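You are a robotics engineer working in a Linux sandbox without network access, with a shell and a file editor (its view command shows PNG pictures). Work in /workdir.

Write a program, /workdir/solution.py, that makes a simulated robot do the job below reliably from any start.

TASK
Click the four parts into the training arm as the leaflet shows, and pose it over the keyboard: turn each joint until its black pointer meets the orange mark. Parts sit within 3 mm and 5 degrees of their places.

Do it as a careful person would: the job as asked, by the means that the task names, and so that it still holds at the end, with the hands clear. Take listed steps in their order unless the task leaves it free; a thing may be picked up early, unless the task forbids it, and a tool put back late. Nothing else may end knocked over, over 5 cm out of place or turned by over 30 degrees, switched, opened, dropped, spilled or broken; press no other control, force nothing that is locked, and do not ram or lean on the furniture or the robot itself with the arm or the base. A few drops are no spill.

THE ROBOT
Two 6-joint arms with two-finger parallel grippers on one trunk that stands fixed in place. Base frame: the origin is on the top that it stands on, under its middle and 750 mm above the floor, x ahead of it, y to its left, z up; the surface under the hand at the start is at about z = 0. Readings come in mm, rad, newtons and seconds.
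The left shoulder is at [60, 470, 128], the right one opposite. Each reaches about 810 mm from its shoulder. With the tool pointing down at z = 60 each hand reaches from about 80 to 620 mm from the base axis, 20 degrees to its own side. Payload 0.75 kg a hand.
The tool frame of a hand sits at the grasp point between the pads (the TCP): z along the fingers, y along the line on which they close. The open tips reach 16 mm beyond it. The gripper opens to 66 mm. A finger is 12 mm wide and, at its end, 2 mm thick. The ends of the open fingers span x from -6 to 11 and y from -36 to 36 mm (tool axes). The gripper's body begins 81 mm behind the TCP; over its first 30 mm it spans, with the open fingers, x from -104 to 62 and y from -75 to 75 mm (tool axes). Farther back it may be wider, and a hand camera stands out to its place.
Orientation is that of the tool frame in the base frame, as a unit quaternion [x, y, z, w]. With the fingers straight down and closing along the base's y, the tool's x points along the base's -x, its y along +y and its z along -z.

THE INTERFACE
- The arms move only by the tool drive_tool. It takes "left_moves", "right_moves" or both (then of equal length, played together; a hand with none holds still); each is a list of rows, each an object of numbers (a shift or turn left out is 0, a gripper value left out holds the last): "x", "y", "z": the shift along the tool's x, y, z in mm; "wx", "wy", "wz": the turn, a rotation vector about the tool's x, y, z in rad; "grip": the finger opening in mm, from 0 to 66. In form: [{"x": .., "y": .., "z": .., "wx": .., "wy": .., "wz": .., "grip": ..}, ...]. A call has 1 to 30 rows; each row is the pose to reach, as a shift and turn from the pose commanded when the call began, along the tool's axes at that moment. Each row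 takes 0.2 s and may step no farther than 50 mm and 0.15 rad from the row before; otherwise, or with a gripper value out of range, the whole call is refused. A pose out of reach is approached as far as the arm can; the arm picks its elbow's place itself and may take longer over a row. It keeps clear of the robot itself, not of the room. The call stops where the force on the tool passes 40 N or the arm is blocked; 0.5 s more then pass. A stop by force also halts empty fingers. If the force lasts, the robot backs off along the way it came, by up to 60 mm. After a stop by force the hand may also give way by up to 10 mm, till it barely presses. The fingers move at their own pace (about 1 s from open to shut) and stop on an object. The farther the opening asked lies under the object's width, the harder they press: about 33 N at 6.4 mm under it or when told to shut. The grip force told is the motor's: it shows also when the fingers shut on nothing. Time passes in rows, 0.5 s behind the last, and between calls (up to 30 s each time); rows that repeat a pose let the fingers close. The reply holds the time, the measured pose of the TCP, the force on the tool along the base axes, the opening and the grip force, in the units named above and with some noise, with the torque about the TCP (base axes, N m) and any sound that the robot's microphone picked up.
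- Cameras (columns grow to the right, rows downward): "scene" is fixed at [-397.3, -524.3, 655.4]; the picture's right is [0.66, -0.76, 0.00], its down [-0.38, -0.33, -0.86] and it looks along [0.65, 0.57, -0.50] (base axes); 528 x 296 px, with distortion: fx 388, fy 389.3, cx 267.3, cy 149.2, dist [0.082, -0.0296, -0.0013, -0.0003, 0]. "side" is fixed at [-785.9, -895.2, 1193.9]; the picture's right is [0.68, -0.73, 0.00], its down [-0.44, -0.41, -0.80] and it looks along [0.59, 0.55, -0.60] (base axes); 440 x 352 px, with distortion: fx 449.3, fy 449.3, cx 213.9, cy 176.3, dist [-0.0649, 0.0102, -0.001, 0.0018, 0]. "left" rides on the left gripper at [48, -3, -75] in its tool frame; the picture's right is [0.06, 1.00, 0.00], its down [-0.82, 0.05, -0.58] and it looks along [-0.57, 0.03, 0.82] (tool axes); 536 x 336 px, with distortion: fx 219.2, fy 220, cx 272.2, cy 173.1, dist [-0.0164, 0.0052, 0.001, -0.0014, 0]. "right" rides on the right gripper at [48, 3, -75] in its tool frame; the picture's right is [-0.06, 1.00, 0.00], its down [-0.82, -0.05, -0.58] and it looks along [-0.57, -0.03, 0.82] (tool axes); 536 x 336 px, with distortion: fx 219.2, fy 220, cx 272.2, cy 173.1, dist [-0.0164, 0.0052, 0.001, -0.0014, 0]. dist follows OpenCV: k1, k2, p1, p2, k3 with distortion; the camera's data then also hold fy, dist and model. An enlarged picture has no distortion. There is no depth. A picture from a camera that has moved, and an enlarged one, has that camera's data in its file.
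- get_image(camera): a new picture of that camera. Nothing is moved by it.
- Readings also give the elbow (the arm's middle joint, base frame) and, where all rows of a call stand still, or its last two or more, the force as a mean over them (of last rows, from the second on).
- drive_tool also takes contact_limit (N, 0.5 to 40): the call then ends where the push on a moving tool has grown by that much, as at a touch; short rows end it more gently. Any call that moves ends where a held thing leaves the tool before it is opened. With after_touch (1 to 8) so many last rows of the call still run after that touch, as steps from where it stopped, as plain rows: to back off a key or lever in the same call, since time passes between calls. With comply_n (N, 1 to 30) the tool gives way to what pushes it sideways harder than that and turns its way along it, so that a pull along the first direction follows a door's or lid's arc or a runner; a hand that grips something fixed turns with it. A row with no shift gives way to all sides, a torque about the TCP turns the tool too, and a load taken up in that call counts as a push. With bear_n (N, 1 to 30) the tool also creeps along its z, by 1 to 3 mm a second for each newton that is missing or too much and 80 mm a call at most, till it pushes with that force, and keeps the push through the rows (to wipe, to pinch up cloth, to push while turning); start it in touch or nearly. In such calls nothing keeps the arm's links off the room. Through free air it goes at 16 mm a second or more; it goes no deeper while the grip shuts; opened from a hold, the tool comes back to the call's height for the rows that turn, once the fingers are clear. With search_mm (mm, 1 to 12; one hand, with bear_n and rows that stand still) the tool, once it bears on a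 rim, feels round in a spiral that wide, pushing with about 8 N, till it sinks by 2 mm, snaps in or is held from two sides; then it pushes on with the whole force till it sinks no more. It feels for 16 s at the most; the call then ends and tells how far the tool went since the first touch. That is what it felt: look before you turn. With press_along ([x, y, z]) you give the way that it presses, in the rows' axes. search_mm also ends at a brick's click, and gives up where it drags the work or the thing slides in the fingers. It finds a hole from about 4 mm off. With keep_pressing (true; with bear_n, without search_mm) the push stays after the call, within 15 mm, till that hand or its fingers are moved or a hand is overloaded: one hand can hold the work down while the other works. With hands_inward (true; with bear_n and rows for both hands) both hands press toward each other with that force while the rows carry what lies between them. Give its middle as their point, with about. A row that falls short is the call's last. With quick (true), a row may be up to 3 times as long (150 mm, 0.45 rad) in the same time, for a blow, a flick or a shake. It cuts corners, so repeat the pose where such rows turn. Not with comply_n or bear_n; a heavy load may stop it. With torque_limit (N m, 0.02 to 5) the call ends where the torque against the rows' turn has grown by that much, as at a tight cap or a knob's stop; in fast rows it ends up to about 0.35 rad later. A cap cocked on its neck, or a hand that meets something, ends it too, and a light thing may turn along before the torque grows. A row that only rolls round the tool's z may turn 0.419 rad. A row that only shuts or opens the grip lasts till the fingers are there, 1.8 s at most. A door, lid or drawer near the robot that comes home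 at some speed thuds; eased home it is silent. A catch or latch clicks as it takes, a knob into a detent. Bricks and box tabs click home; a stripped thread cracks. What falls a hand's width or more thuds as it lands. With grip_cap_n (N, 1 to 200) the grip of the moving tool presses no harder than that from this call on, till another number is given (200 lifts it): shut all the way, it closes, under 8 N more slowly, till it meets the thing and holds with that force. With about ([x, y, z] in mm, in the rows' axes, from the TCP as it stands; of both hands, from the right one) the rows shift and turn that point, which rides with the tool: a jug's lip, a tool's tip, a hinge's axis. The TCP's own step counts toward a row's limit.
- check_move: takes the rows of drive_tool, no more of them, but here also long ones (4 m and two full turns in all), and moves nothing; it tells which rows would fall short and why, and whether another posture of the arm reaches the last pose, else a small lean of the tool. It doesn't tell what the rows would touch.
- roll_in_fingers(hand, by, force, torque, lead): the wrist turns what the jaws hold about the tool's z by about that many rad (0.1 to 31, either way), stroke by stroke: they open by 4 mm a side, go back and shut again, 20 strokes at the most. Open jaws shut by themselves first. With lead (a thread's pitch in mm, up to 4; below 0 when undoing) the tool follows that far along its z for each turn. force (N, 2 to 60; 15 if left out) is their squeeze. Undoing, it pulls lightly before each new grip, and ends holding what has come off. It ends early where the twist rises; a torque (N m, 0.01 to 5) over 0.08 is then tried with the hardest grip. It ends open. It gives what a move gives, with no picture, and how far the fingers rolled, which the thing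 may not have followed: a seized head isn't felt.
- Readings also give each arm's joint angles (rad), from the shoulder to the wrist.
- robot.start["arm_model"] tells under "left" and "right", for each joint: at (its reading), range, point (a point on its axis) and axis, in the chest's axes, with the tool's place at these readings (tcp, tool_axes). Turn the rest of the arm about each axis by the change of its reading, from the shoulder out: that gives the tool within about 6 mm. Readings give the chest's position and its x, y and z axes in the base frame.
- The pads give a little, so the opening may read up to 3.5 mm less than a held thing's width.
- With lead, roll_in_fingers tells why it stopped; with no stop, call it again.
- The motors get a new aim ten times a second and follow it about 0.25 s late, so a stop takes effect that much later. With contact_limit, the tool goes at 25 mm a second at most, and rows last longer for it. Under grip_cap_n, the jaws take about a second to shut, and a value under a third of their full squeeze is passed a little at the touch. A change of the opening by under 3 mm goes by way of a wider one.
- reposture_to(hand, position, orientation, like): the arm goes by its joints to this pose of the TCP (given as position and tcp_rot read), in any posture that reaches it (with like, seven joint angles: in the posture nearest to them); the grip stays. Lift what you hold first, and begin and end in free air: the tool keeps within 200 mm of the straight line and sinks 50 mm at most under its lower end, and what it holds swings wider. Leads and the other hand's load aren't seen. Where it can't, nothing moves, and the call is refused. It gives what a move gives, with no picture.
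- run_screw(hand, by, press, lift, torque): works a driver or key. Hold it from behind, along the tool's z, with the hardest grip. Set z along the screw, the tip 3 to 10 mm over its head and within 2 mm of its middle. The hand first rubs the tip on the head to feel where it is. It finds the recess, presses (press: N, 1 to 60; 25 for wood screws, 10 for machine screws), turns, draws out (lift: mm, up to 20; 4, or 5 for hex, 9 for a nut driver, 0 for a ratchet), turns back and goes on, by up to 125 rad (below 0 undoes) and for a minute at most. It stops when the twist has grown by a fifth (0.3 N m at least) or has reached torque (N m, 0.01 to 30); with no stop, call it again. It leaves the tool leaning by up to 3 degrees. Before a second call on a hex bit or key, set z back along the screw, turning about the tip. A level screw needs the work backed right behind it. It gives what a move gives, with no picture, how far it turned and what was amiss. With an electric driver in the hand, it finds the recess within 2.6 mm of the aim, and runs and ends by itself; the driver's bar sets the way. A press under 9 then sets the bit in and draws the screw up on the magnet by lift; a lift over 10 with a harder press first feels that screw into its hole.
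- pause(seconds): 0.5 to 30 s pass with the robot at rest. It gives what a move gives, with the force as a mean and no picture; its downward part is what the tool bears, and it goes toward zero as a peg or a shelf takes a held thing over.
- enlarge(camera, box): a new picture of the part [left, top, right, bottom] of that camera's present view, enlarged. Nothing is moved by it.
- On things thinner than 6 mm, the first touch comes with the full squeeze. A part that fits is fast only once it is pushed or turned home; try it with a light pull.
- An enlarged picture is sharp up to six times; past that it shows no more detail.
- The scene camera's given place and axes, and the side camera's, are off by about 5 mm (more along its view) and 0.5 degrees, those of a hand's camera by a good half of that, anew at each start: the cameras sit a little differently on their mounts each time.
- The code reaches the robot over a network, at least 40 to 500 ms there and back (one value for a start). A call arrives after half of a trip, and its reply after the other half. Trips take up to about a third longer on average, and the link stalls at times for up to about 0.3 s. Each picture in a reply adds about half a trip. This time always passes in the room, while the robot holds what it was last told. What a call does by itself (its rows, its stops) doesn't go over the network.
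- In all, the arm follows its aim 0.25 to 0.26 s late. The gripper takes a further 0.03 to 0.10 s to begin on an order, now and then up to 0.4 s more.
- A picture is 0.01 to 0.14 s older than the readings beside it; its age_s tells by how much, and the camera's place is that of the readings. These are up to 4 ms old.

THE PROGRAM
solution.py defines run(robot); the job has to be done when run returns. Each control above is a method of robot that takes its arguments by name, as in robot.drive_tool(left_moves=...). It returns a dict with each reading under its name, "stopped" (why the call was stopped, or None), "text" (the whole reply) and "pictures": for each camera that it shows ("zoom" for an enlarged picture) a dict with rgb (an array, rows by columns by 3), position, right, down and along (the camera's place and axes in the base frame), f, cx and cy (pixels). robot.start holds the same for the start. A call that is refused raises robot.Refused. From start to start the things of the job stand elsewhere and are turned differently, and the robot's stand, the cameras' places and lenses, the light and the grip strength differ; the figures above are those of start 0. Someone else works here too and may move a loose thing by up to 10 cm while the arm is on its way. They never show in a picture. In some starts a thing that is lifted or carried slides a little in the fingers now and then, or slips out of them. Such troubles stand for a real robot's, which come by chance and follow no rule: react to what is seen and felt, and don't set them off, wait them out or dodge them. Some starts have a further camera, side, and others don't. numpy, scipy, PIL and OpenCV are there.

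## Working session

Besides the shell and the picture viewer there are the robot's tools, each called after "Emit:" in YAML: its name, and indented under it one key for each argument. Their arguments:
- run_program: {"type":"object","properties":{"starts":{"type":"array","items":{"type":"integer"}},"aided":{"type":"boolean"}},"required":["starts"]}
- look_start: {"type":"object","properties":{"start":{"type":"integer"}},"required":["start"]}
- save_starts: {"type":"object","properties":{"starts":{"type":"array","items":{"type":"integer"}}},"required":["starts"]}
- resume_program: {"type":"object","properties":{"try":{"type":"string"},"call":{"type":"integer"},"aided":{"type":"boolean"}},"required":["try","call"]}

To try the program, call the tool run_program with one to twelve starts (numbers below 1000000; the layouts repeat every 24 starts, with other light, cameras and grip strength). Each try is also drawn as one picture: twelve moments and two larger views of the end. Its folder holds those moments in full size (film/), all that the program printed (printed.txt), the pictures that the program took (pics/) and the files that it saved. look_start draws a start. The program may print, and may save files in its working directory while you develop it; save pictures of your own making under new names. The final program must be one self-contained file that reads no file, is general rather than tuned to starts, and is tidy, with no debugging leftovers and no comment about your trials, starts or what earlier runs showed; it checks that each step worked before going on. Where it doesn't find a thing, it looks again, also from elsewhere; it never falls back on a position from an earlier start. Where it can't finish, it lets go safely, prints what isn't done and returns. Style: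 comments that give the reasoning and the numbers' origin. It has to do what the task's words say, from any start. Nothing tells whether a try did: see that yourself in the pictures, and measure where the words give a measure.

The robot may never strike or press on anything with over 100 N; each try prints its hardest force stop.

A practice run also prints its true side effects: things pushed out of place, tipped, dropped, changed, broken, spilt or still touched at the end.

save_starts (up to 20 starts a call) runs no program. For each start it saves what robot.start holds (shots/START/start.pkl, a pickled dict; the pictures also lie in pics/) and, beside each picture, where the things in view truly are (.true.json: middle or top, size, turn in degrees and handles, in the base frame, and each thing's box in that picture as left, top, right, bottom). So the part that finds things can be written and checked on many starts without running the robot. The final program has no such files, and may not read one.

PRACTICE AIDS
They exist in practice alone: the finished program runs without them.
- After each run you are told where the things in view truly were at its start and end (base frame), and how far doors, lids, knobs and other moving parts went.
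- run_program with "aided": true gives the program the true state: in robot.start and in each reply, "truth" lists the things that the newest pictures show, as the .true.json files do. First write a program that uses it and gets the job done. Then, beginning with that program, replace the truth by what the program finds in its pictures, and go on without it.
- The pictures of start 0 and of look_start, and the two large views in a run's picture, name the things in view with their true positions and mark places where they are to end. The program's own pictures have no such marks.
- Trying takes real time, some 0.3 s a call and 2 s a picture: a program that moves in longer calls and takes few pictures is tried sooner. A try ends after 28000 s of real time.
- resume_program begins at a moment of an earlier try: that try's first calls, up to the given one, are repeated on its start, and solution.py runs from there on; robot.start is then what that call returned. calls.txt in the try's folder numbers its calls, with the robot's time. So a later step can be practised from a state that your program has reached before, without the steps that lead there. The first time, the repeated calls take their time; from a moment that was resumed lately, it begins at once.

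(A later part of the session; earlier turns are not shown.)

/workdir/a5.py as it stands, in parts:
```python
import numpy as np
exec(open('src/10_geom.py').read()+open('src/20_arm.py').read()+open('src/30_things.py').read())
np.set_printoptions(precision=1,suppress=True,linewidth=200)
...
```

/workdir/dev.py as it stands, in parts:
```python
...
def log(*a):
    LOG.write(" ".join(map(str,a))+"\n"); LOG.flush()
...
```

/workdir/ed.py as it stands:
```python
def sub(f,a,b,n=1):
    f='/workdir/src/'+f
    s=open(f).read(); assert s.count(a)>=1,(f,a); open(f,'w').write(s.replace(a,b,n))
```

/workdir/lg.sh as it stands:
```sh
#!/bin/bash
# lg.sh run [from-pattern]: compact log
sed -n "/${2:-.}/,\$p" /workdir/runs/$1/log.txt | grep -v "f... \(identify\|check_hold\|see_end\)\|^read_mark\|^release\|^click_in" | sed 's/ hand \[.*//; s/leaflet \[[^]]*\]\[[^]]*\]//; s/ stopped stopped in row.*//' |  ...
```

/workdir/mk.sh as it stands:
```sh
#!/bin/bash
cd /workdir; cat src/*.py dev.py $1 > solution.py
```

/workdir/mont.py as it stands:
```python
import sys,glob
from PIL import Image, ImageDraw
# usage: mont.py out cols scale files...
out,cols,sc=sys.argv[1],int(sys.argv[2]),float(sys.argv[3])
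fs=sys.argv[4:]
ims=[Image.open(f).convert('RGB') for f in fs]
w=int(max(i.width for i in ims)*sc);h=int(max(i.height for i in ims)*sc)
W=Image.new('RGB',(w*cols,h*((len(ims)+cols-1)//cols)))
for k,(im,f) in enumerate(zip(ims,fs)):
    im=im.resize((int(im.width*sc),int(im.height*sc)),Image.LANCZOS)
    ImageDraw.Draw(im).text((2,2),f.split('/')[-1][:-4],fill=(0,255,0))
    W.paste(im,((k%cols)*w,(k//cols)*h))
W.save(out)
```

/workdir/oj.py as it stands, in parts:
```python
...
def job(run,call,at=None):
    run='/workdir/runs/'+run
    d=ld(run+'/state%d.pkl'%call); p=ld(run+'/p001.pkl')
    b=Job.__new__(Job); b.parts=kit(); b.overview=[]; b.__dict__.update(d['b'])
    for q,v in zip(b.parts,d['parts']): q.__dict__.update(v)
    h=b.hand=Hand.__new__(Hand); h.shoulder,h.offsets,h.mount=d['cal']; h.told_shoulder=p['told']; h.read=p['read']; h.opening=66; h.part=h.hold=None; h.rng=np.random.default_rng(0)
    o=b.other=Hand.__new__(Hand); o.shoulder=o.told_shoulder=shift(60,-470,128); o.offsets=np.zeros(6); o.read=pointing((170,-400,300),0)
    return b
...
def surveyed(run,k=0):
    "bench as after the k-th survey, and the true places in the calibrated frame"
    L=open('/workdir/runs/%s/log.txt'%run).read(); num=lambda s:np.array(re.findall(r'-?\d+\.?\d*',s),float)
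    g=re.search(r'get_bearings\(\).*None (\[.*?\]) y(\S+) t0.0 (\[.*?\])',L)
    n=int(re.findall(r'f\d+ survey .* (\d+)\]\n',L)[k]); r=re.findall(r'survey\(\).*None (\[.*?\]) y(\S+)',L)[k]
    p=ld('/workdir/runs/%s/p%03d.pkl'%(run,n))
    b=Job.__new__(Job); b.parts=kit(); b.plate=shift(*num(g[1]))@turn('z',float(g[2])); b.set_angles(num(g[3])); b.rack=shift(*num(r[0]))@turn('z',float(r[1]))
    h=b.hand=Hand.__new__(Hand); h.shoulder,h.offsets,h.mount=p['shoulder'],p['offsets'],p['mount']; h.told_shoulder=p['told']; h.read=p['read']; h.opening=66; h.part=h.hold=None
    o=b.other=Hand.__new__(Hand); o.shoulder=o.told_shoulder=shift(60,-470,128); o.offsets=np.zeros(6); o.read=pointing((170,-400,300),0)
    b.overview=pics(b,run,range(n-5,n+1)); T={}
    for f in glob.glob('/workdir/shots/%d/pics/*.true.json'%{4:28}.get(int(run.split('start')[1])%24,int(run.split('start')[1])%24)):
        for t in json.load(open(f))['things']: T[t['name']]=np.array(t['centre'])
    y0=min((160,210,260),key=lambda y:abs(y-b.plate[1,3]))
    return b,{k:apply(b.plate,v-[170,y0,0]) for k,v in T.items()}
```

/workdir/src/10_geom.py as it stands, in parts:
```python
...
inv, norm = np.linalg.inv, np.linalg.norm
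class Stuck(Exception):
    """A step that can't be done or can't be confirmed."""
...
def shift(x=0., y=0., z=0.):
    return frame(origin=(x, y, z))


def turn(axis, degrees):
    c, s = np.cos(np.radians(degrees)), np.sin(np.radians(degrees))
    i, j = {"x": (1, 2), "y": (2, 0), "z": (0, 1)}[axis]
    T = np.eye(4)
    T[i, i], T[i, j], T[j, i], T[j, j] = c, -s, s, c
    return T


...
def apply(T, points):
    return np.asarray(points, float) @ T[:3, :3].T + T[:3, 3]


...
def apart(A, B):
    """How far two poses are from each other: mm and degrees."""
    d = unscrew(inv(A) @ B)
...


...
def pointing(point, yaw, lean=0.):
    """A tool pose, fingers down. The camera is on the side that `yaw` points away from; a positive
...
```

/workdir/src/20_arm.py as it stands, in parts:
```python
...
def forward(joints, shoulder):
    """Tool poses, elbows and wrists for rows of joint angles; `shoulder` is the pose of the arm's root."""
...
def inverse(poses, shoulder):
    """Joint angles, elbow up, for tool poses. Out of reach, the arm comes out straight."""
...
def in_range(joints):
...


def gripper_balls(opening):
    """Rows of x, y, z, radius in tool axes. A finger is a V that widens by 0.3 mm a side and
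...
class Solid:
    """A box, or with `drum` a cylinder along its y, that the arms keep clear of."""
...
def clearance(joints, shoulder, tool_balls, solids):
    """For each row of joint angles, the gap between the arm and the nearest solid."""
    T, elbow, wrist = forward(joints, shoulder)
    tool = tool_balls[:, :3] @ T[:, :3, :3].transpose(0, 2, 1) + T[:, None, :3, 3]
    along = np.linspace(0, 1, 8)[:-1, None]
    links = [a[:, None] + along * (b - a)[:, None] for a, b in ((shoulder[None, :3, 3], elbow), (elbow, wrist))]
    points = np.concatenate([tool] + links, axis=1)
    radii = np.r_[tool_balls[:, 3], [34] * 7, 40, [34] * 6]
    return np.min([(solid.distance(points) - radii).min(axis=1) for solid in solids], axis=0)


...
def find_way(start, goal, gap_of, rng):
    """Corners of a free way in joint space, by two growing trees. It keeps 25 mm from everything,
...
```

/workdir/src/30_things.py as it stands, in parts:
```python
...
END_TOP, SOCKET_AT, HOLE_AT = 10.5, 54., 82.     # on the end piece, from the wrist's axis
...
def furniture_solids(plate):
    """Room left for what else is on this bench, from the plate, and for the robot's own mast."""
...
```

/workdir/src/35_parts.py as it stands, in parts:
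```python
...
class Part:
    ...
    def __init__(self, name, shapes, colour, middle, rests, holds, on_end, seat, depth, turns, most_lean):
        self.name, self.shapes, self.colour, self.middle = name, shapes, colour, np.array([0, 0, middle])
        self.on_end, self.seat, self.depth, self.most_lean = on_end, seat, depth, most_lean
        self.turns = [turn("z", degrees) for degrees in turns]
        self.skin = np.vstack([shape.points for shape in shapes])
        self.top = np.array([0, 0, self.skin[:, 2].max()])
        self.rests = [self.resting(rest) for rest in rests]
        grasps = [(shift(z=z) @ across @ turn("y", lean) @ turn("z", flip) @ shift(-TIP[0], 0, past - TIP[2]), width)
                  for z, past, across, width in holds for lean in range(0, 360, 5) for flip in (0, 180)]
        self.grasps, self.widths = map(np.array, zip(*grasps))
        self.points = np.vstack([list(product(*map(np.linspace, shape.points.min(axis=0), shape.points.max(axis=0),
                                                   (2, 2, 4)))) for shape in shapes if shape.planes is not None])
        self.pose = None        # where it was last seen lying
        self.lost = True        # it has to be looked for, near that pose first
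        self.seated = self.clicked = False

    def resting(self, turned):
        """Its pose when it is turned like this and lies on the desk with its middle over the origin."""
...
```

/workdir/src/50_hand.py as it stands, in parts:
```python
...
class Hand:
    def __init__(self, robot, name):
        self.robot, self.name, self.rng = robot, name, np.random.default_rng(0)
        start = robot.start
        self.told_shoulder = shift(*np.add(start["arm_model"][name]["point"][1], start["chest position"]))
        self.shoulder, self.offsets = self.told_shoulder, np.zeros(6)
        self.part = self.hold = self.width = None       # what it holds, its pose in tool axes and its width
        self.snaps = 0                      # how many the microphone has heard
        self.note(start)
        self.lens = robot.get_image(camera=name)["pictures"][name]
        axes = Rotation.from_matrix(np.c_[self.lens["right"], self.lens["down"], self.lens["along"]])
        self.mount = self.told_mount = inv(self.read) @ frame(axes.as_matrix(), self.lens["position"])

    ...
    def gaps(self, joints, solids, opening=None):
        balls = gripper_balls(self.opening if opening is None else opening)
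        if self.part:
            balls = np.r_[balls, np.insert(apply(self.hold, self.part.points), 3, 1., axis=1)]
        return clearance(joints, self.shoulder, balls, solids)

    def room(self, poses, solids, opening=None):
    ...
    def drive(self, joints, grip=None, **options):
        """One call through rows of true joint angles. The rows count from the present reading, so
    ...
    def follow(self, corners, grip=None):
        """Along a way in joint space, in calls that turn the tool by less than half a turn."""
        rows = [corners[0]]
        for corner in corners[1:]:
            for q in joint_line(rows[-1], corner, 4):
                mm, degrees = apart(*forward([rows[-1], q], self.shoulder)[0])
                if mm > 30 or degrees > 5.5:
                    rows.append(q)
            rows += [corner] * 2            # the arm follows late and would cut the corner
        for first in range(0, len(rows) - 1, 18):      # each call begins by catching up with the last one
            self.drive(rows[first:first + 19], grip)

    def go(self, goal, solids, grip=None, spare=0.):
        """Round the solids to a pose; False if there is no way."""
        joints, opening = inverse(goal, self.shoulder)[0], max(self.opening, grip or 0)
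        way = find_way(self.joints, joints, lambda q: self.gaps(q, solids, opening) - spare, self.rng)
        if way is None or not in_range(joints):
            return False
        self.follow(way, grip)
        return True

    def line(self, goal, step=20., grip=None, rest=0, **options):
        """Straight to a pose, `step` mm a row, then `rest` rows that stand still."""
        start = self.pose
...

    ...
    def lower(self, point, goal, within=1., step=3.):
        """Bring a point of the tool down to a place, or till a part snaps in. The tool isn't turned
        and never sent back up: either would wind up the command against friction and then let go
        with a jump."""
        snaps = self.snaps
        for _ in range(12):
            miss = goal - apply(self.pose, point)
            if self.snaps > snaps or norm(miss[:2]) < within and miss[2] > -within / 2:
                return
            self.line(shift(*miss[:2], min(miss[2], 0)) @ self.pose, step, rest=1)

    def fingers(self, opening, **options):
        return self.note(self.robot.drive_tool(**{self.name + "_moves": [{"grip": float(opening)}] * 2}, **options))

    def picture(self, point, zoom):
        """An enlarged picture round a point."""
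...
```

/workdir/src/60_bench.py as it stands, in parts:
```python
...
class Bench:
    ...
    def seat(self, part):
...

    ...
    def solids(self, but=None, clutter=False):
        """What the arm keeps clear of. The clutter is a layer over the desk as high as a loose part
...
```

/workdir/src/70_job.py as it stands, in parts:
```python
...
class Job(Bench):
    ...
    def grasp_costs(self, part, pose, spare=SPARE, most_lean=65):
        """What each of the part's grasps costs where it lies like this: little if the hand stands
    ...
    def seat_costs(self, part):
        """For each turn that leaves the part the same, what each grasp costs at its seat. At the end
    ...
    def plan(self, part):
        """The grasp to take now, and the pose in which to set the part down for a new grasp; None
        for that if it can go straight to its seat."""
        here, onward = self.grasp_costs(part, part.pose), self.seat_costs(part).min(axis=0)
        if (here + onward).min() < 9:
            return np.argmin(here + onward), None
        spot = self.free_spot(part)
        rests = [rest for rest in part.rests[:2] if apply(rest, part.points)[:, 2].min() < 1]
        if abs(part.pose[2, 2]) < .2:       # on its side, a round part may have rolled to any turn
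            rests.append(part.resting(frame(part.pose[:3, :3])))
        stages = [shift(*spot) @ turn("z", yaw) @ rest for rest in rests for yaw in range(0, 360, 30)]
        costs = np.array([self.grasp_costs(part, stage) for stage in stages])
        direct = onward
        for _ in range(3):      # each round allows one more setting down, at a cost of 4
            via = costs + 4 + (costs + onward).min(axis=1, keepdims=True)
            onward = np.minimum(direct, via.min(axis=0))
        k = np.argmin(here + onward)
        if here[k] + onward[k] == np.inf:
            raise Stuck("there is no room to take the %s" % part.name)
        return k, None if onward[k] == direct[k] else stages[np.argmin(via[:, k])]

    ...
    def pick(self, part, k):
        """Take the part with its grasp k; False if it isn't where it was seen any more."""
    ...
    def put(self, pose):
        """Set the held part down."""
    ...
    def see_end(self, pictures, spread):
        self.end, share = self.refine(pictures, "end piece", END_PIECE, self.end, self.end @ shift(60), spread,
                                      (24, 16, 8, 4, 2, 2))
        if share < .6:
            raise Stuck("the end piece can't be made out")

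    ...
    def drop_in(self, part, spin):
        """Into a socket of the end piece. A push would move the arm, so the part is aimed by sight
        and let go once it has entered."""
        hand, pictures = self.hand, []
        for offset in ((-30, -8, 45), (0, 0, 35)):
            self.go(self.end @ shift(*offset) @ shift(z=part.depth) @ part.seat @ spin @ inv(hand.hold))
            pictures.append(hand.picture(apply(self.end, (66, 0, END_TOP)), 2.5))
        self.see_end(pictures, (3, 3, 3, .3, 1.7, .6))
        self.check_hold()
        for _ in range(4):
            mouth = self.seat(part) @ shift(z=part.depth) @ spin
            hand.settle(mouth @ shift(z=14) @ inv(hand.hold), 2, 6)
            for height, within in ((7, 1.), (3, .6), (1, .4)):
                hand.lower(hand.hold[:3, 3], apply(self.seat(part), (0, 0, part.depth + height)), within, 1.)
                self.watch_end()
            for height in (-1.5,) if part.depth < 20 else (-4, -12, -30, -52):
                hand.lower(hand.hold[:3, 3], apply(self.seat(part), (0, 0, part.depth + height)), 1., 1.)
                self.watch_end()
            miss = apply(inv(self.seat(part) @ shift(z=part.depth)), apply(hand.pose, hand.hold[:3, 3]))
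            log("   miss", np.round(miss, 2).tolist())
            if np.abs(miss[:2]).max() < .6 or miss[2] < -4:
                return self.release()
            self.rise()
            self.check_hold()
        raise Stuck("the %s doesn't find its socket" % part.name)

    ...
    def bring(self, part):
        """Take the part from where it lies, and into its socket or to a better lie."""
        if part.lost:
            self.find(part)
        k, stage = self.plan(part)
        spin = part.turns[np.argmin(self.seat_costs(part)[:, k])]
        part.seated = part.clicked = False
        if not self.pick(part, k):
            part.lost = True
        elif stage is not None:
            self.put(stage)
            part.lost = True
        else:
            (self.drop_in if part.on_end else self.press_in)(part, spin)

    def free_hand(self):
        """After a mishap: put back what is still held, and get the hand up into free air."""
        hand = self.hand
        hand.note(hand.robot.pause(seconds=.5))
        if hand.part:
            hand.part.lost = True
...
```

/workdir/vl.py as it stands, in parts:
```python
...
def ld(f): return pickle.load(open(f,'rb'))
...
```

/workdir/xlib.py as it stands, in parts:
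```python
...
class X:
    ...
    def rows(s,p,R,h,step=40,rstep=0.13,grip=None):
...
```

```bash
cd /workdir && ./mk.sh && cat > t.py <<'EOF'
from vl import *
import re,collections
d=ld(glob.glob('runs/042*/data.pkl')[0]); print(d['model']['range'])
C=collections.Counter(re.sub(r'-?\d+\.?\d*','#',t)[:260] for Q,t in d['D'])
for k,v in C.most_common(12): print(v,k.replace('\n',' | '))
EOF
python3 t.py
```

```text
[[-3.05433, 3.05433], [-1.81514, 1.22173], [0.0, 0.0], [0.03491, 3.10669], [-3.05433, 3.05433], [-1.8326, 2.19911], [-3.05433, 3.05433]]
497 every row is in reach
25 left hand would fall short: row #, #, #, #, # (row #: the arm would meet the robot's body; short by # mm and # rad; no clear posture reaches the last pose from here)
17 left hand would fall short: row # (row #: the arm would meet the robot's body; short by # mm and # rad; no clear posture reaches the last pose from here; it does with the tool turned by [#, #, #] rad about the base axes)
16 left hand would fall short: row #, #, # (row #: the arm would meet the robot's body; short by # mm and # rad; no clear posture reaches the last pose from here)
13 left hand would fall short: row #, #, #, #, # (row #: joint # at its end (# is at the shoulder); short by # mm and # rad; another posture of the arm reaches the last pose)
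13 left hand would fall short: row #, # (row #: the arm would meet the robot's body; short by # mm and # rad; no clear posture reaches the last pose from here)
12 left hand would fall short: row #, #, #, # (row #: the arm would meet the robot's body; short by # mm and # rad; no clear posture reaches the last pose from here)
11 left hand would fall short: row #, # (row #: the arm would meet the robot's body; short by # mm and # rad; no clear posture reaches the last pose from here; it does with the tool turned by [#, #, #] rad about the base axes)
10 left hand would fall short: row #, #, #, # (row #: joint # at its end (# is at the shoulder); short by # mm and # rad; another posture of the arm reaches the last pose)
9 left hand would fall short: row #, #, #, #, #, # (row #: the arm would meet the robot's body; short by # mm and # rad; no clear posture reaches the last pose from here)
9 left hand would fall short: row #, #, # (row #: joint # at its end (# is at the shoulder); short by # mm and # rad; another posture of the arm reaches the last pose)
8 left hand would fall short: row # (row #: joint # at its end (# is at the shoulder); short by # mm and # rad; another posture of the arm reaches the last pose)
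```

```bash
cd /workdir && cat > t.py <<'EOF'
from vl import *
import re,collections
d=ld(glob.glob('runs/042*/data.pkl')[0]); sh=d['sh']; print(sh[:3,3])
ok=[];body=[];jl=[]
for Q,t in d['D']:
    m=re.search(r'\(row (\d+): (.*?);',t)
    if not m: ok+=list(Q); continue
    k=int(m[1])-1; ok+=list(Q[:k])
    (body if 'body' in m[2] else jl).append((Q[k],m[2]))
ok=np.array(ok); print(len(ok),len(body),len(jl),collections.Counter(t[:40] for q,t in jl))
for q,t in jl[:8]: print(q,t[:10])
B=np.array([q for q,t in body])
def feats(Q):
    T,e,w=forward(Q,sh); s=sh[:3,3]
    return np.c_[np.hypot(*(w-s)[:,:2].T),w[:,2],np.hypot(*(T[:,:2,3]-s[:2]).T),T[:,2,3],np.hypot(*w[:,:2].T),np.hypot(*T[:,:2,3].T),Q[:,1],Q[:,2],Q[:,4]]
print('wrist r,z  tcp r,z  wrist-mast tcp-mast q1 q2 q4'); F=feats(B)
mast=furniture_solids(np.eye(4))[-2:]; gb=gripper_balls(66)
g=clearance(B,sh,gb,mast); print('mast gaps',np.sort(g[g<60]).round(),'ok min',np.sort(clearance(ok,sh,gb,mast))[[0,5,20,50]])
np.set_printoptions(precision=1)
print(F[g>20][np.argsort(F[g>20,0])][::4]); pickle.dump((ok,B,sh),open('selfc.pkl','wb'))
EOF
python3 t.py
```

```text
[ 60.1 470.  127.8]
20195 123 80 Counter({'joint 6 at its end (1 is at the shoulder': 64, 'the arm is stretched': 9, 'joint 5 at its end (1 is at the shoulder': 5, 'joint 5, 6 at its end (1 is at the shoul': 1, 'joint 4 at its end (1 is at the shoulder': 1})
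[-1.85 -0.88  2.69  0.63  1.43  1.26] joint 6 at
[-1.58  0.38  1.5   0.9   0.98  1.29] the arm is
[-1.17 -0.45  1.91 -0.62  2.05  1.84] joint 5, 6
[-1.47 -0.61  2.08  0.58  0.89  1.5 ] joint 6 at
[-1.73 -0.67  2.36  0.81  1.26  1.33] joint 6 at
[-1.37  0.34  1.23  0.45  1.27  1.84] the arm is
[-0.76 -0.4   2.03  0.09  1.16  2.43] joint 6 at
[-1.33 -0.65  2.38  0.04  1.31  1.92] joint 6 at
wrist r,z  tcp r,z  wrist-mast tcp-mast q1 q2 q4
mast gaps [-40. -37. -34. -30. -30. -30. -29. -29. -23. -23. -14. -12.   4.  41.] ok min [-28.26 -20.76  -3.65  14.67]
[[ 39.4 357.6  50.5 159.5 494.2 473.5  -1.2   2.5   1.8]
 [ 91.  315.3  89.  115.3 506.3 507.3  -0.9   2.6   1.5]
 [ 99.1 316.5  76.5 120.  568.6 535.9  -0.9   2.6   1.6]
 [102.7 322.6  64.6 131.  390.3 447.7  -0.9   2.6   1.7]
 [119.2 295.7 109.7  97.3 590.3 574.9  -0.8   2.6   1.3]
 [124.9 311.9  79.  120.  522.  476.2  -0.8   2.6   1.6]
 [129.4 264.1 152.5  66.2 545.2 573.4  -0.7   2.7   1. ]
 [132.9 304.6  99.3 118.9 590.7 573.1  -0.7   2.6   1.5]
 [142.6 228.8 120.7  30.  535.  524.9  -0.5   2.8   1. ]
 [145.5 278.  144.4  78.  422.5 421.   -0.6   2.6   1.1]
 [150.2 237.3 116.   40.3 339.6 367.9  -0.5   2.7   1.1]
 [155.3 259.5 155.4  74.3 465.2 390.6  -0.5   2.7   1.2]
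 [161.5 136.9 215.2  37.4 507.5 338.9   0.1   2.8   1.1]
 [165.7 216.1 184.3  39.8 627.1 595.6  -0.3   2.7   0.9]
 [170.4 239.9 168.6  40.1 310.7 310.1  -0.4   2.7   0.9]
 [177.2 195.9 181.   67.1 305.7 430.7  -0.2   2.7   1.2]
 [181.3 245.1 142.2  92.  585.8 458.2  -0.4   2.6   1.4]
 [189.  232.9 158.8  39.4 477.  507.5  -0.3   2.6   1. ]
 [194.8 184.4 150.5  42.6 282.  367.7  -0.1   2.7   1.2]
 [200.1 272.6 114.1  94.2 372.5 426.5  -0.4   2.5   1.5]
 [204.2 250.2 143.5  74.2 537.3 562.   -0.3   2.5   1.3]
 [210.  218.1 123.1  38.  454.1 454.6  -0.2   2.6   1.2]
 [216.5 235.7 148.7  69.5 371.6 465.9  -0.2   2.5   1.3]
 [226.5 213.4 143.4  57.2 260.6 384.6  -0.1   2.5   1.3]
 [242.3 203.6 129.9  53.5 472.6 507.3  -0.    2.5   1.4]
 [259.4 220.9 112.8  87.6 699.8 558.7  -0.1   2.4   1.6]
 [277.3 209.  134.   71.4 700.1 568.    0.    2.3   1.6]
 [304.1 162.8 141.   60.  667.5 576.6   0.2   2.3   1.6]]
```

```bash
cd /workdir && python3 - <<'EOF'
from ed import sub
sub('20_arm.py','''    along = np.linspace(0, 1, 8)[:-1, None]
    links = [a[:, None] + along * (b - a)[:, None] for a, b in ((shoulder[None, :3, 3], elbow), (elbow, wrist))]
''','''    links = [a[:, None] + np.arange(first, 7)[:, None] / 7 * (b - a)[:, None]     # the upper arm's outer part, the forearm
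             for a, b, first in ((shoulder[None, :3, 3], elbow, 4), (elbow, wrist, 0))]
''')
sub('20_arm.py','[34] * 7, 40, [34] * 6]','[34] * 3, 40, [34] * 6]')
EOF
cat > t.py <<'EOF'
from vl import *
ok,B,sh=ld('selfc.pkl'); gb=gripper_balls(66)
mast=furniture_solids(np.eye(4))[-2:]
B=B[clearance(B,sh,gb,mast)>20]; ok=ok[ok[:,2]>2.0]; ok=ok[clearance(ok,sh,gb,furniture_solids(np.eye(4))[:1])>0]
root=shift(60,470)@turn('x',90); res=[]
for r1,h1,r2,h2 in product((60,70,80,90),(130,160,190),(100,115,130),(25,45,70)):
    S=[Solid('a',root,(-r1,0,-r1),(r1,h1,r1),drum=True),Solid('a',root,(-r2,0,-r2),(r2,h2,r2),drum=True)]
    gB,gO=clearance(B,sh,gb,S),clearance(ok,sh,gb,S); m=np.sort(gB)[-1]
    res.append((int((gO<m).sum()),r1,h1,r2,h2,np.sort(gB)[[0,50,-10,-4,-2,-1]].round().tolist(),np.sort(gO)[[0,20,100]].round().tolist()))
print(len(ok))
for r in sorted(res)[:5]: print(r)
r=sorted(res)[0]; r1,h1,r2,h2=r[1:5]
S=[Solid('a',root,(-r1,0,-r1),(r1,h1,r1),drum=True),Solid('a',root,(-r2,0,-r2),(r2,h2,r2),drum=True)]
gB=clearance(B,sh,gb,S)
for k in np.argsort(-gB)[:6]: print(B[k],gB[k].round(),forward(B[k],sh)[0][0][:3,3])
for f in ('040_start21','040_start20','040_start9'):
    p=sorted(glob.glob('runs/%s/p0*.pkl'%f))
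EOF
python3 t.py
```

```text
4542
(1811, 60, 190, 100, 25, [-44.0, 2.0, 34.0, 41.0, 49.0, 68.0], [-35.0, -21.0, -3.0])
(1849, 60, 190, 100, 45, [-44.0, -1.0, 23.0, 35.0, 40.0, 68.0], [-35.0, -21.0, -3.0])
(1858, 60, 190, 115, 25, [-44.0, -1.0, 34.0, 38.0, 49.0, 68.0], [-35.0, -21.0, -3.0])
(1915, 60, 190, 130, 25, [-44.0, -2.0, 34.0, 38.0, 49.0, 68.0], [-35.0, -21.0, -3.0])
(1920, 60, 190, 100, 70, [-44.0, -3.0, 13.0, 15.0, 19.0, 68.0], [-35.0, -21.0, -3.0])
[-2.16  0.16  2.14  0.98  1.53  0.69] 68.0 [ 53.2  160.1  126.36]
[-2.21  0.02  2.34 -0.28  1.64 -0.26] 49.0 [-63.68 396.46  88.34]
[ 1.95 -0.02  2.33 -0.06  1.66 -0.18] 49.0 [ 24.72 593.93  91.47]
[ 0.67  0.03  2.34 -0.08  1.57 -0.11] 41.0 [174.   540.68  71.4 ]
[ 0.61 -0.2   2.46  0.02  1.48 -0.13] 40.0 [153.44 539.5   77.3 ]
[ 0.75 -0.38  2.47  0.2   1.43  0.12] 38.0 [128.98 589.05  97.58]
```

```bash
cd /workdir && cat > t.py <<'EOF'
from vl import *
ok0,B0,sh=ld('selfc.pkl'); gb=gripper_balls(66)
mast=furniture_solids(np.eye(4))[-2:]
B=B0[clearance(B0,sh,gb,mast)>45]; ok=ok0[ok0[:,2]>2.0]; ok=ok[clearance(ok,sh,gb,furniture_solids(np.eye(4))[:1])>0][::2]
print(B0[(clearance(B0,sh,gb,mast)>0)&(clearance(B0,sh,gb,mast)<45)], clearance(B0,sh,gb,mast).min())
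root=shift(60,470)@turn('x',90); res=[]
def mk(r1,h1,r2,h2): return [Solid('a',root,(-r1,0,-r1),(r1,h1,r1),drum=True),Solid('a',root,(-r2,0,-r2),(r2,h2,r2),drum=True)]
for a in product((40,55,70),(110,140,170),(100,110,120,130),(60,75,90,105)):
    S=mk(*a); gB,gO=clearance(B,sh,gb,S),clearance(ok,sh,gb,S); m=np.sort(gB)[-2]
    res.append((int((gO<m).sum()),a,np.sort(gB)[[0,50,-10,-4,-2,-1]].round().tolist(),np.sort(gO)[[0,20,100]].round().tolist()))
print(len(ok))
for r in sorted(res)[:5]: print(r)
S=mk(*sorted(res)[0][1]); gB=clearance(B,sh,gb,S)
for k in np.argsort(-gB)[:4]: print(B[k],gB[k].round(),forward(B[k],sh)[0][0][:3,3])
# the poses of the failed puts
for T in (pointing((310,390,22),0,-45),pointing((310,390,22),180,45),pointing((310,390,60),0,-45),pointing((310,390,60),180,45)):
    q=inverse(T,sh); print(q,clearance(q,sh,gb,S),forward(q,sh)[2])
EOF
python3 t.py; cut -d' ' -f1-4 runs/040_start21/calls.txt | sed -n '364,383p' | tr '\n' ';'; python3 mont.py v/a.png 2 0.8 runs/040_start21/f086_check_hold.jpg $(ls runs/040_start21/f*see_end.jpg | tail -40 | head -1) ; grep -B3 "can't be made out" runs/040_start21/log.txt | cut -c1-120
```

```text
[[-1.71  0.79  0.71  0.59  2.1  -1.93]
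 [-2.16  0.16  2.14  0.98  1.53  0.69]] -40.30756861647718
2271
(49, (40, 170, 100, 75), [-24.0, 3.0, 13.0, 15.0, 16.0, 24.0], [-15.0, 5.0, 24.0])
(60, (40, 170, 100, 90), [-24.0, -1.0, 10.0, 13.0, 14.0, 24.0], [-15.0, 1.0, 20.0])
(66, (40, 170, 110, 75), [-24.0, -1.0, 8.0, 11.0, 15.0, 24.0], [-15.0, 2.0, 20.0])
(76, (40, 170, 110, 90), [-24.0, -7.0, 4.0, 9.0, 12.0, 24.0], [-15.0, -0.0, 16.0])
(82, (40, 170, 120, 75), [-25.0, -8.0, 7.0, 10.0, 12.0, 24.0], [-16.0, -1.0, 15.0])
[-0.08 -0.67  2.49  0.52  2.05 -2.47] 24.0 [ 91.   556.16 200.  ]
[ 1.95 -0.02  2.33 -0.06  1.66 -0.18] 16.0 [ 24.72 593.93  91.47]
[ 0.75 -0.38  2.47  0.2   1.43  0.12] 15.0 [128.98 589.05  97.58]
[-1.32 -0.64  2.84  0.74  0.86  1.46] 15.0 [197.14 350.21  60.  ]
[[-0.64 -0.18  2.88  2.03  0.49 -2.56]] [48.71] [[168.58 390.   163.42]]
[[-0.64 -0.18  2.88  2.03  0.49  0.58]] [-7.61] [[168.58 390.   163.42]]
[[-0.64 -0.4   2.83  1.48  0.43 -1.95]] [51.24] [[168.58 390.   201.42]]
[[-0.64 -0.4   2.83  1.48  0.43  1.19]] [-2.54] [[168.58 390.   201.42]]
364 922.1 s enlarge;365 923.6 s drive_tool;366 924.8 s drive_tool;367 925.8 s drive_tool;368 926.9 s drive_tool;369 928.2 s drive_tool;370 929.5 s drive_tool;371 930.8 s drive_tool;372 932.1 s drive_tool;373 933.3 s drive_tool;374 934.6 s drive_tool;375 935.8 s drive_tool;376 937.0 s drive_tool;377 938.3 s drive_tool;378 939.6 s drive_tool;379 940.8 s drive_tool;380 942.1 s drive_tool;381 943.6 s drive_tool;382 945.6 s drive_tool;383 948.7 s drive_tool;check_hold() c654-655 t1616 -> None [ 2.1  0.2 81. ] y89.9 t179.9
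pick(stylus, 505) c643-655 t1616 -> True hand [337.   74.8 159.2] y99.7 t178.2 g13.6
  f166 see_end 0.59 [-0.16, 1.18, 0.11, -0.03, -0.66, 0.14] [133, 134]
drop_in(stylus, [0. 0. 0.] y-90.0 t0.0) c655-660 t1626 STUCK the end piece can't be made out
```

```bash
cd /workdir && python3 - <<'EOF'
from ed import sub
sub('50_hand.py','''        return clearance(joints, self.shoulder, balls, solids)
''','''        return clearance(joints, self.shoulder, balls, solids + self.foot)
''')
sub('50_hand.py','''        self.part = self.hold = self.width = None ''','''        # The arm's own pedestal and column, with the room that check_move shows the robot to keep round them.
        foot = shift(*self.shoulder[:2, 3]) @ turn("x", 90)
        self.foot = [Solid("foot", foot, (-r, 0, -r), (r, top, r), drum=True) for r, top in ((122, 97), (68, 198))]
        self.part = self.hold = self.width = None ''')
sub('50_hand.py','''        """Along a way in joint space, in calls that turn the tool by less than half a turn."""''',
'''        """Along a way in joint space, in calls that turn the tool by less than half a turn. False if
        the robot holds back on the way, as it does to keep clear of itself."""''')
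sub('50_hand.py','''        for first in range(0, len(rows) - 1, 18):      # each call begins by catching up with the last one
            self.drive(rows[first:first + 19], grip)
''','''        for first in range(0, len(rows) - 1, 18):      # each call begins by catching up with the last one
            these = rows[first:first + 19]
            self.drive(these, grip)
            mm, degrees = apart(self.pose, forward(these[-1], self.shoulder)[0][0])
            if mm > 30 or degrees > 6:
                return False
        return True
''')
sub('50_hand.py','''        way = find_way(self.joints, joints, lambda q: self.gaps(q, solids, opening) - spare, self.rng)
        if way is None or not in_range(joints):
            return False
        self.follow(way, grip)
        return True
''','''        way = in_range(joints) and find_way(self.joints, joints, lambda q: self.gaps(q, solids, opening) - spare, self.rng)
        return bool(way) and self.follow(way, grip)
''')
sub('50_hand.py','''            self.line(shift(*miss[:2], min(miss[2], 0)) @ self.pose, step, rest=1)
''','''            self.line(shift(*miss[:2], min(miss[2], 0)) @ self.pose, step, rest=1)
        if norm(miss) > 7:
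            raise Stuck("the hand doesn't get down to its place")
''')
sub('35_parts.py','''        self.seated = self.clicked = False
''','''        self.seated = self.clicked = False
        self.doubts = np.zeros(len(self.grasps))    # what a grasp costs extra since one like it has failed
''')
sub('70_job.py','here, onward = self.grasp_costs(part, part.pose), self.seat_costs(part).min(axis=0)','here, onward = self.grasp_costs(part, part.pose) + part.doubts, self.seat_costs(part).min(axis=0)')
sub('70_job.py','''        if not self.pick(part, k):
            part.lost = True
        elif stage is not None:
            self.put(stage)
            part.lost = True
        else:
            (self.drop_in if part.on_end else self.press_in)(part, spin)
''','''        try:
            if not self.pick(part, k):
                part.lost = True
            elif stage is not None:
                self.put(stage)
                part.lost = True
            else:
                (self.drop_in if part.on_end else self.press_in)(part, spin)
        except Stuck:
            alike = Rotation.from_matrix(part.grasps[:, :3, :3] @ part.grasps[k, :3, :3].T).magnitude() < np.radians(22)
            part.doubts[alike] += 1
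            raise
''')
sub('70_job.py','''        for offset in ((-30, -8, 45), (0, 0, 35)):
            self.go(self.end @ shift(*offset) @ shift(z=part.depth) @ part.seat @ spin @ inv(hand.hold))
            pictures.append(hand.picture(apply(self.end, (66, 0, END_TOP)), 2.5))
''','''        above = self.seat(part) @ shift(z=part.depth + 35) @ spin @ inv(hand.hold)
        aside = shift(*self.end[:3, :3] @ (-30, -8, 15)) @ above        # a second view tells the height
        if hand.go(aside, self.solids(clutter=True)):
            pictures.append(hand.picture(apply(self.end, (66, 0, END_TOP)), 2.5))
        self.go(above)
        pictures.append(hand.picture(apply(self.end, (66, 0, END_TOP)), 2.5))
''')
sub('70_job.py','''        if share < .6:
            raise Stuck("the end piece''','''        if share < .5:
            raise Stuck("the end piece''')
sub('../oj.py','h.rng=np.random.default_rng(0)','h.rng=np.random.default_rng(0); h.foot=[Solid("foot", shift(60,470)@turn("x",90), (-r, 0, -r), (r, top, r), drum=True) for r, top in ((122, 97), (68, 198))]')
EOF
python3 mont.py v/a.png 1 0.9 runs/040_start21/f166_see_end.jpg; ./lg.sh 041_start7 '^plan(stylus' | head -5;  ./lg.sh 041_start7 '^plan(radio' | head -9;  ./lg.sh 040_start21 'c672-681' | head -4; cat > t.py <<'EOF'
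from oj import *
def best(b,part):
    here=b.grasp_costs(part,part.pose); on=b.seat_costs(part).min(0); k=np.argmin(here+on)
    print(part.name,'direct',k,here[k],on[k],'| here',[(int(k//144),int(k%144//2*5),int(k%2)) for k in np.flatnonzero(here<99)][::3],'seat',[(int(k//144),int(k%144//2*5),int(k%2)) for k in np.flatnonzero(on<99)][::5])
import os
for run,pi,lo in (('040_start8',1,100),('041_start9',2,190)):
    calls=sorted(int(f[5:-4]) for f in os.listdir('runs/'+run) if f.startswith('state'))
    c=int(re.search(r'plan\(%s\) c(\d+)'%['radio','battery','signal'][pi],open('runs/%s/log.txt'%run).read())[1])
    b=job(run,max(k for k in calls if k<=c)); best(b,b.parts[pi]); print(b.plan(b.parts[pi]))
b=job('040_start21',267); print(b.plan(b.parts[2]))
EOF
python3 t.py
```

```text
plan(stylus) c327-327 t688 -> (73, None)
  f063 pick 1.00 [-0.32, 0.5, -0.08, -0.08, 0.0, -0.03] [66]
check_hold() c348-349 t727 -> None [21.4  0.3 70.6] y-0.3 t160.7
pick(stylus, 73) c327-349 t727 -> True
drop_in(stylus, [0. 0. 0.] y0.0 t0.0) c349-349 t727 STUCK there is no free way for the hand
plan(radio) c85-85 t237 -> (70, None)
  f031 pick 0.98 [0.08, -0.47, 0.23, 0.27, -0.03, 0.22] [32]
check_hold() c101-102 t265 -> None [ 4.2  0.  34.2] y-90.1 t175.3
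pick(radio, 70) c85-102 t265 -> True
check_hold() c104-105 t273 -> None [ 4.2  0.  34.2] y-90.1 t175.4
   ** t282.1 heard: snap
   ** t282.1
press_in(radio, [0. 0. 0.] y0.0 t0.0) c102-112 t285 -> None
  f036 inspect 0.99 [-0.26, 0.22, 0.52, -0.11, 0.18, -0.3] [35, 36]
identify(stylus, [336.8  76.7  87.5]) c672-681 t1677 -> True [337.   73.8  20.1] y11.3 t0.3 | stylus [328.0, 76.0, 63.0][14.0, 0]
plan(stylus) c681-681 t1677 -> (504, None)
  f174 pick 1.00 [1.17, 2.69, -0.08, -0.01, 0.05, -0.03] [139]
pick(stylus, 504) c681-686 t1702 -> False
battery pack direct 0 inf inf | here [(0, 180, 1), (0, 195, 1), (1, 185, 1), (2, 160, 0), (2, 170, 0), (2, 175, 1), (2, 185, 0), (2, 190, 1), (2, 200, 1)] seat [(0, 140, 0), (0, 150, 1), (0, 200, 0), (0, 215, 1)]
(np.int64(73), array([[  0.87,  -0.5 ,   0.  , 346.04],
       [  0.5 ,   0.87,   0.  , 310.23],
       [  0.  ,   0.  ,   1.  ,   0.  ],
       [  0.  ,   0.  ,   0.  ,   1.  ]]))
signal lamp direct 0 inf inf | here [(1, 150, 1), (5, 210, 0), (5, 220, 0)] seat [(0, 170, 0), (0, 180, 1), (3, 170, 0), (3, 180, 1)]
(np.int64(207), array([[  0.5 ,  -0.87,   0.  , 163.01],
       [  0.87,   0.5 ,   0.  ,  53.35],
       [  0.  ,   0.  ,   1.  ,   0.  ],
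       [  0.  ,   0.  ,   0.  ,   1.  ]]))
(np.int64(37), array([[ -0.05,   0.58,  -0.81, 304.87],
       [  0.03,  -0.81,  -0.58, 399.73],
       [ -1.  ,  -0.06,   0.03,   9.52],
       [  0.  ,   0.  ,   0.  ,   1.  ]]))
```

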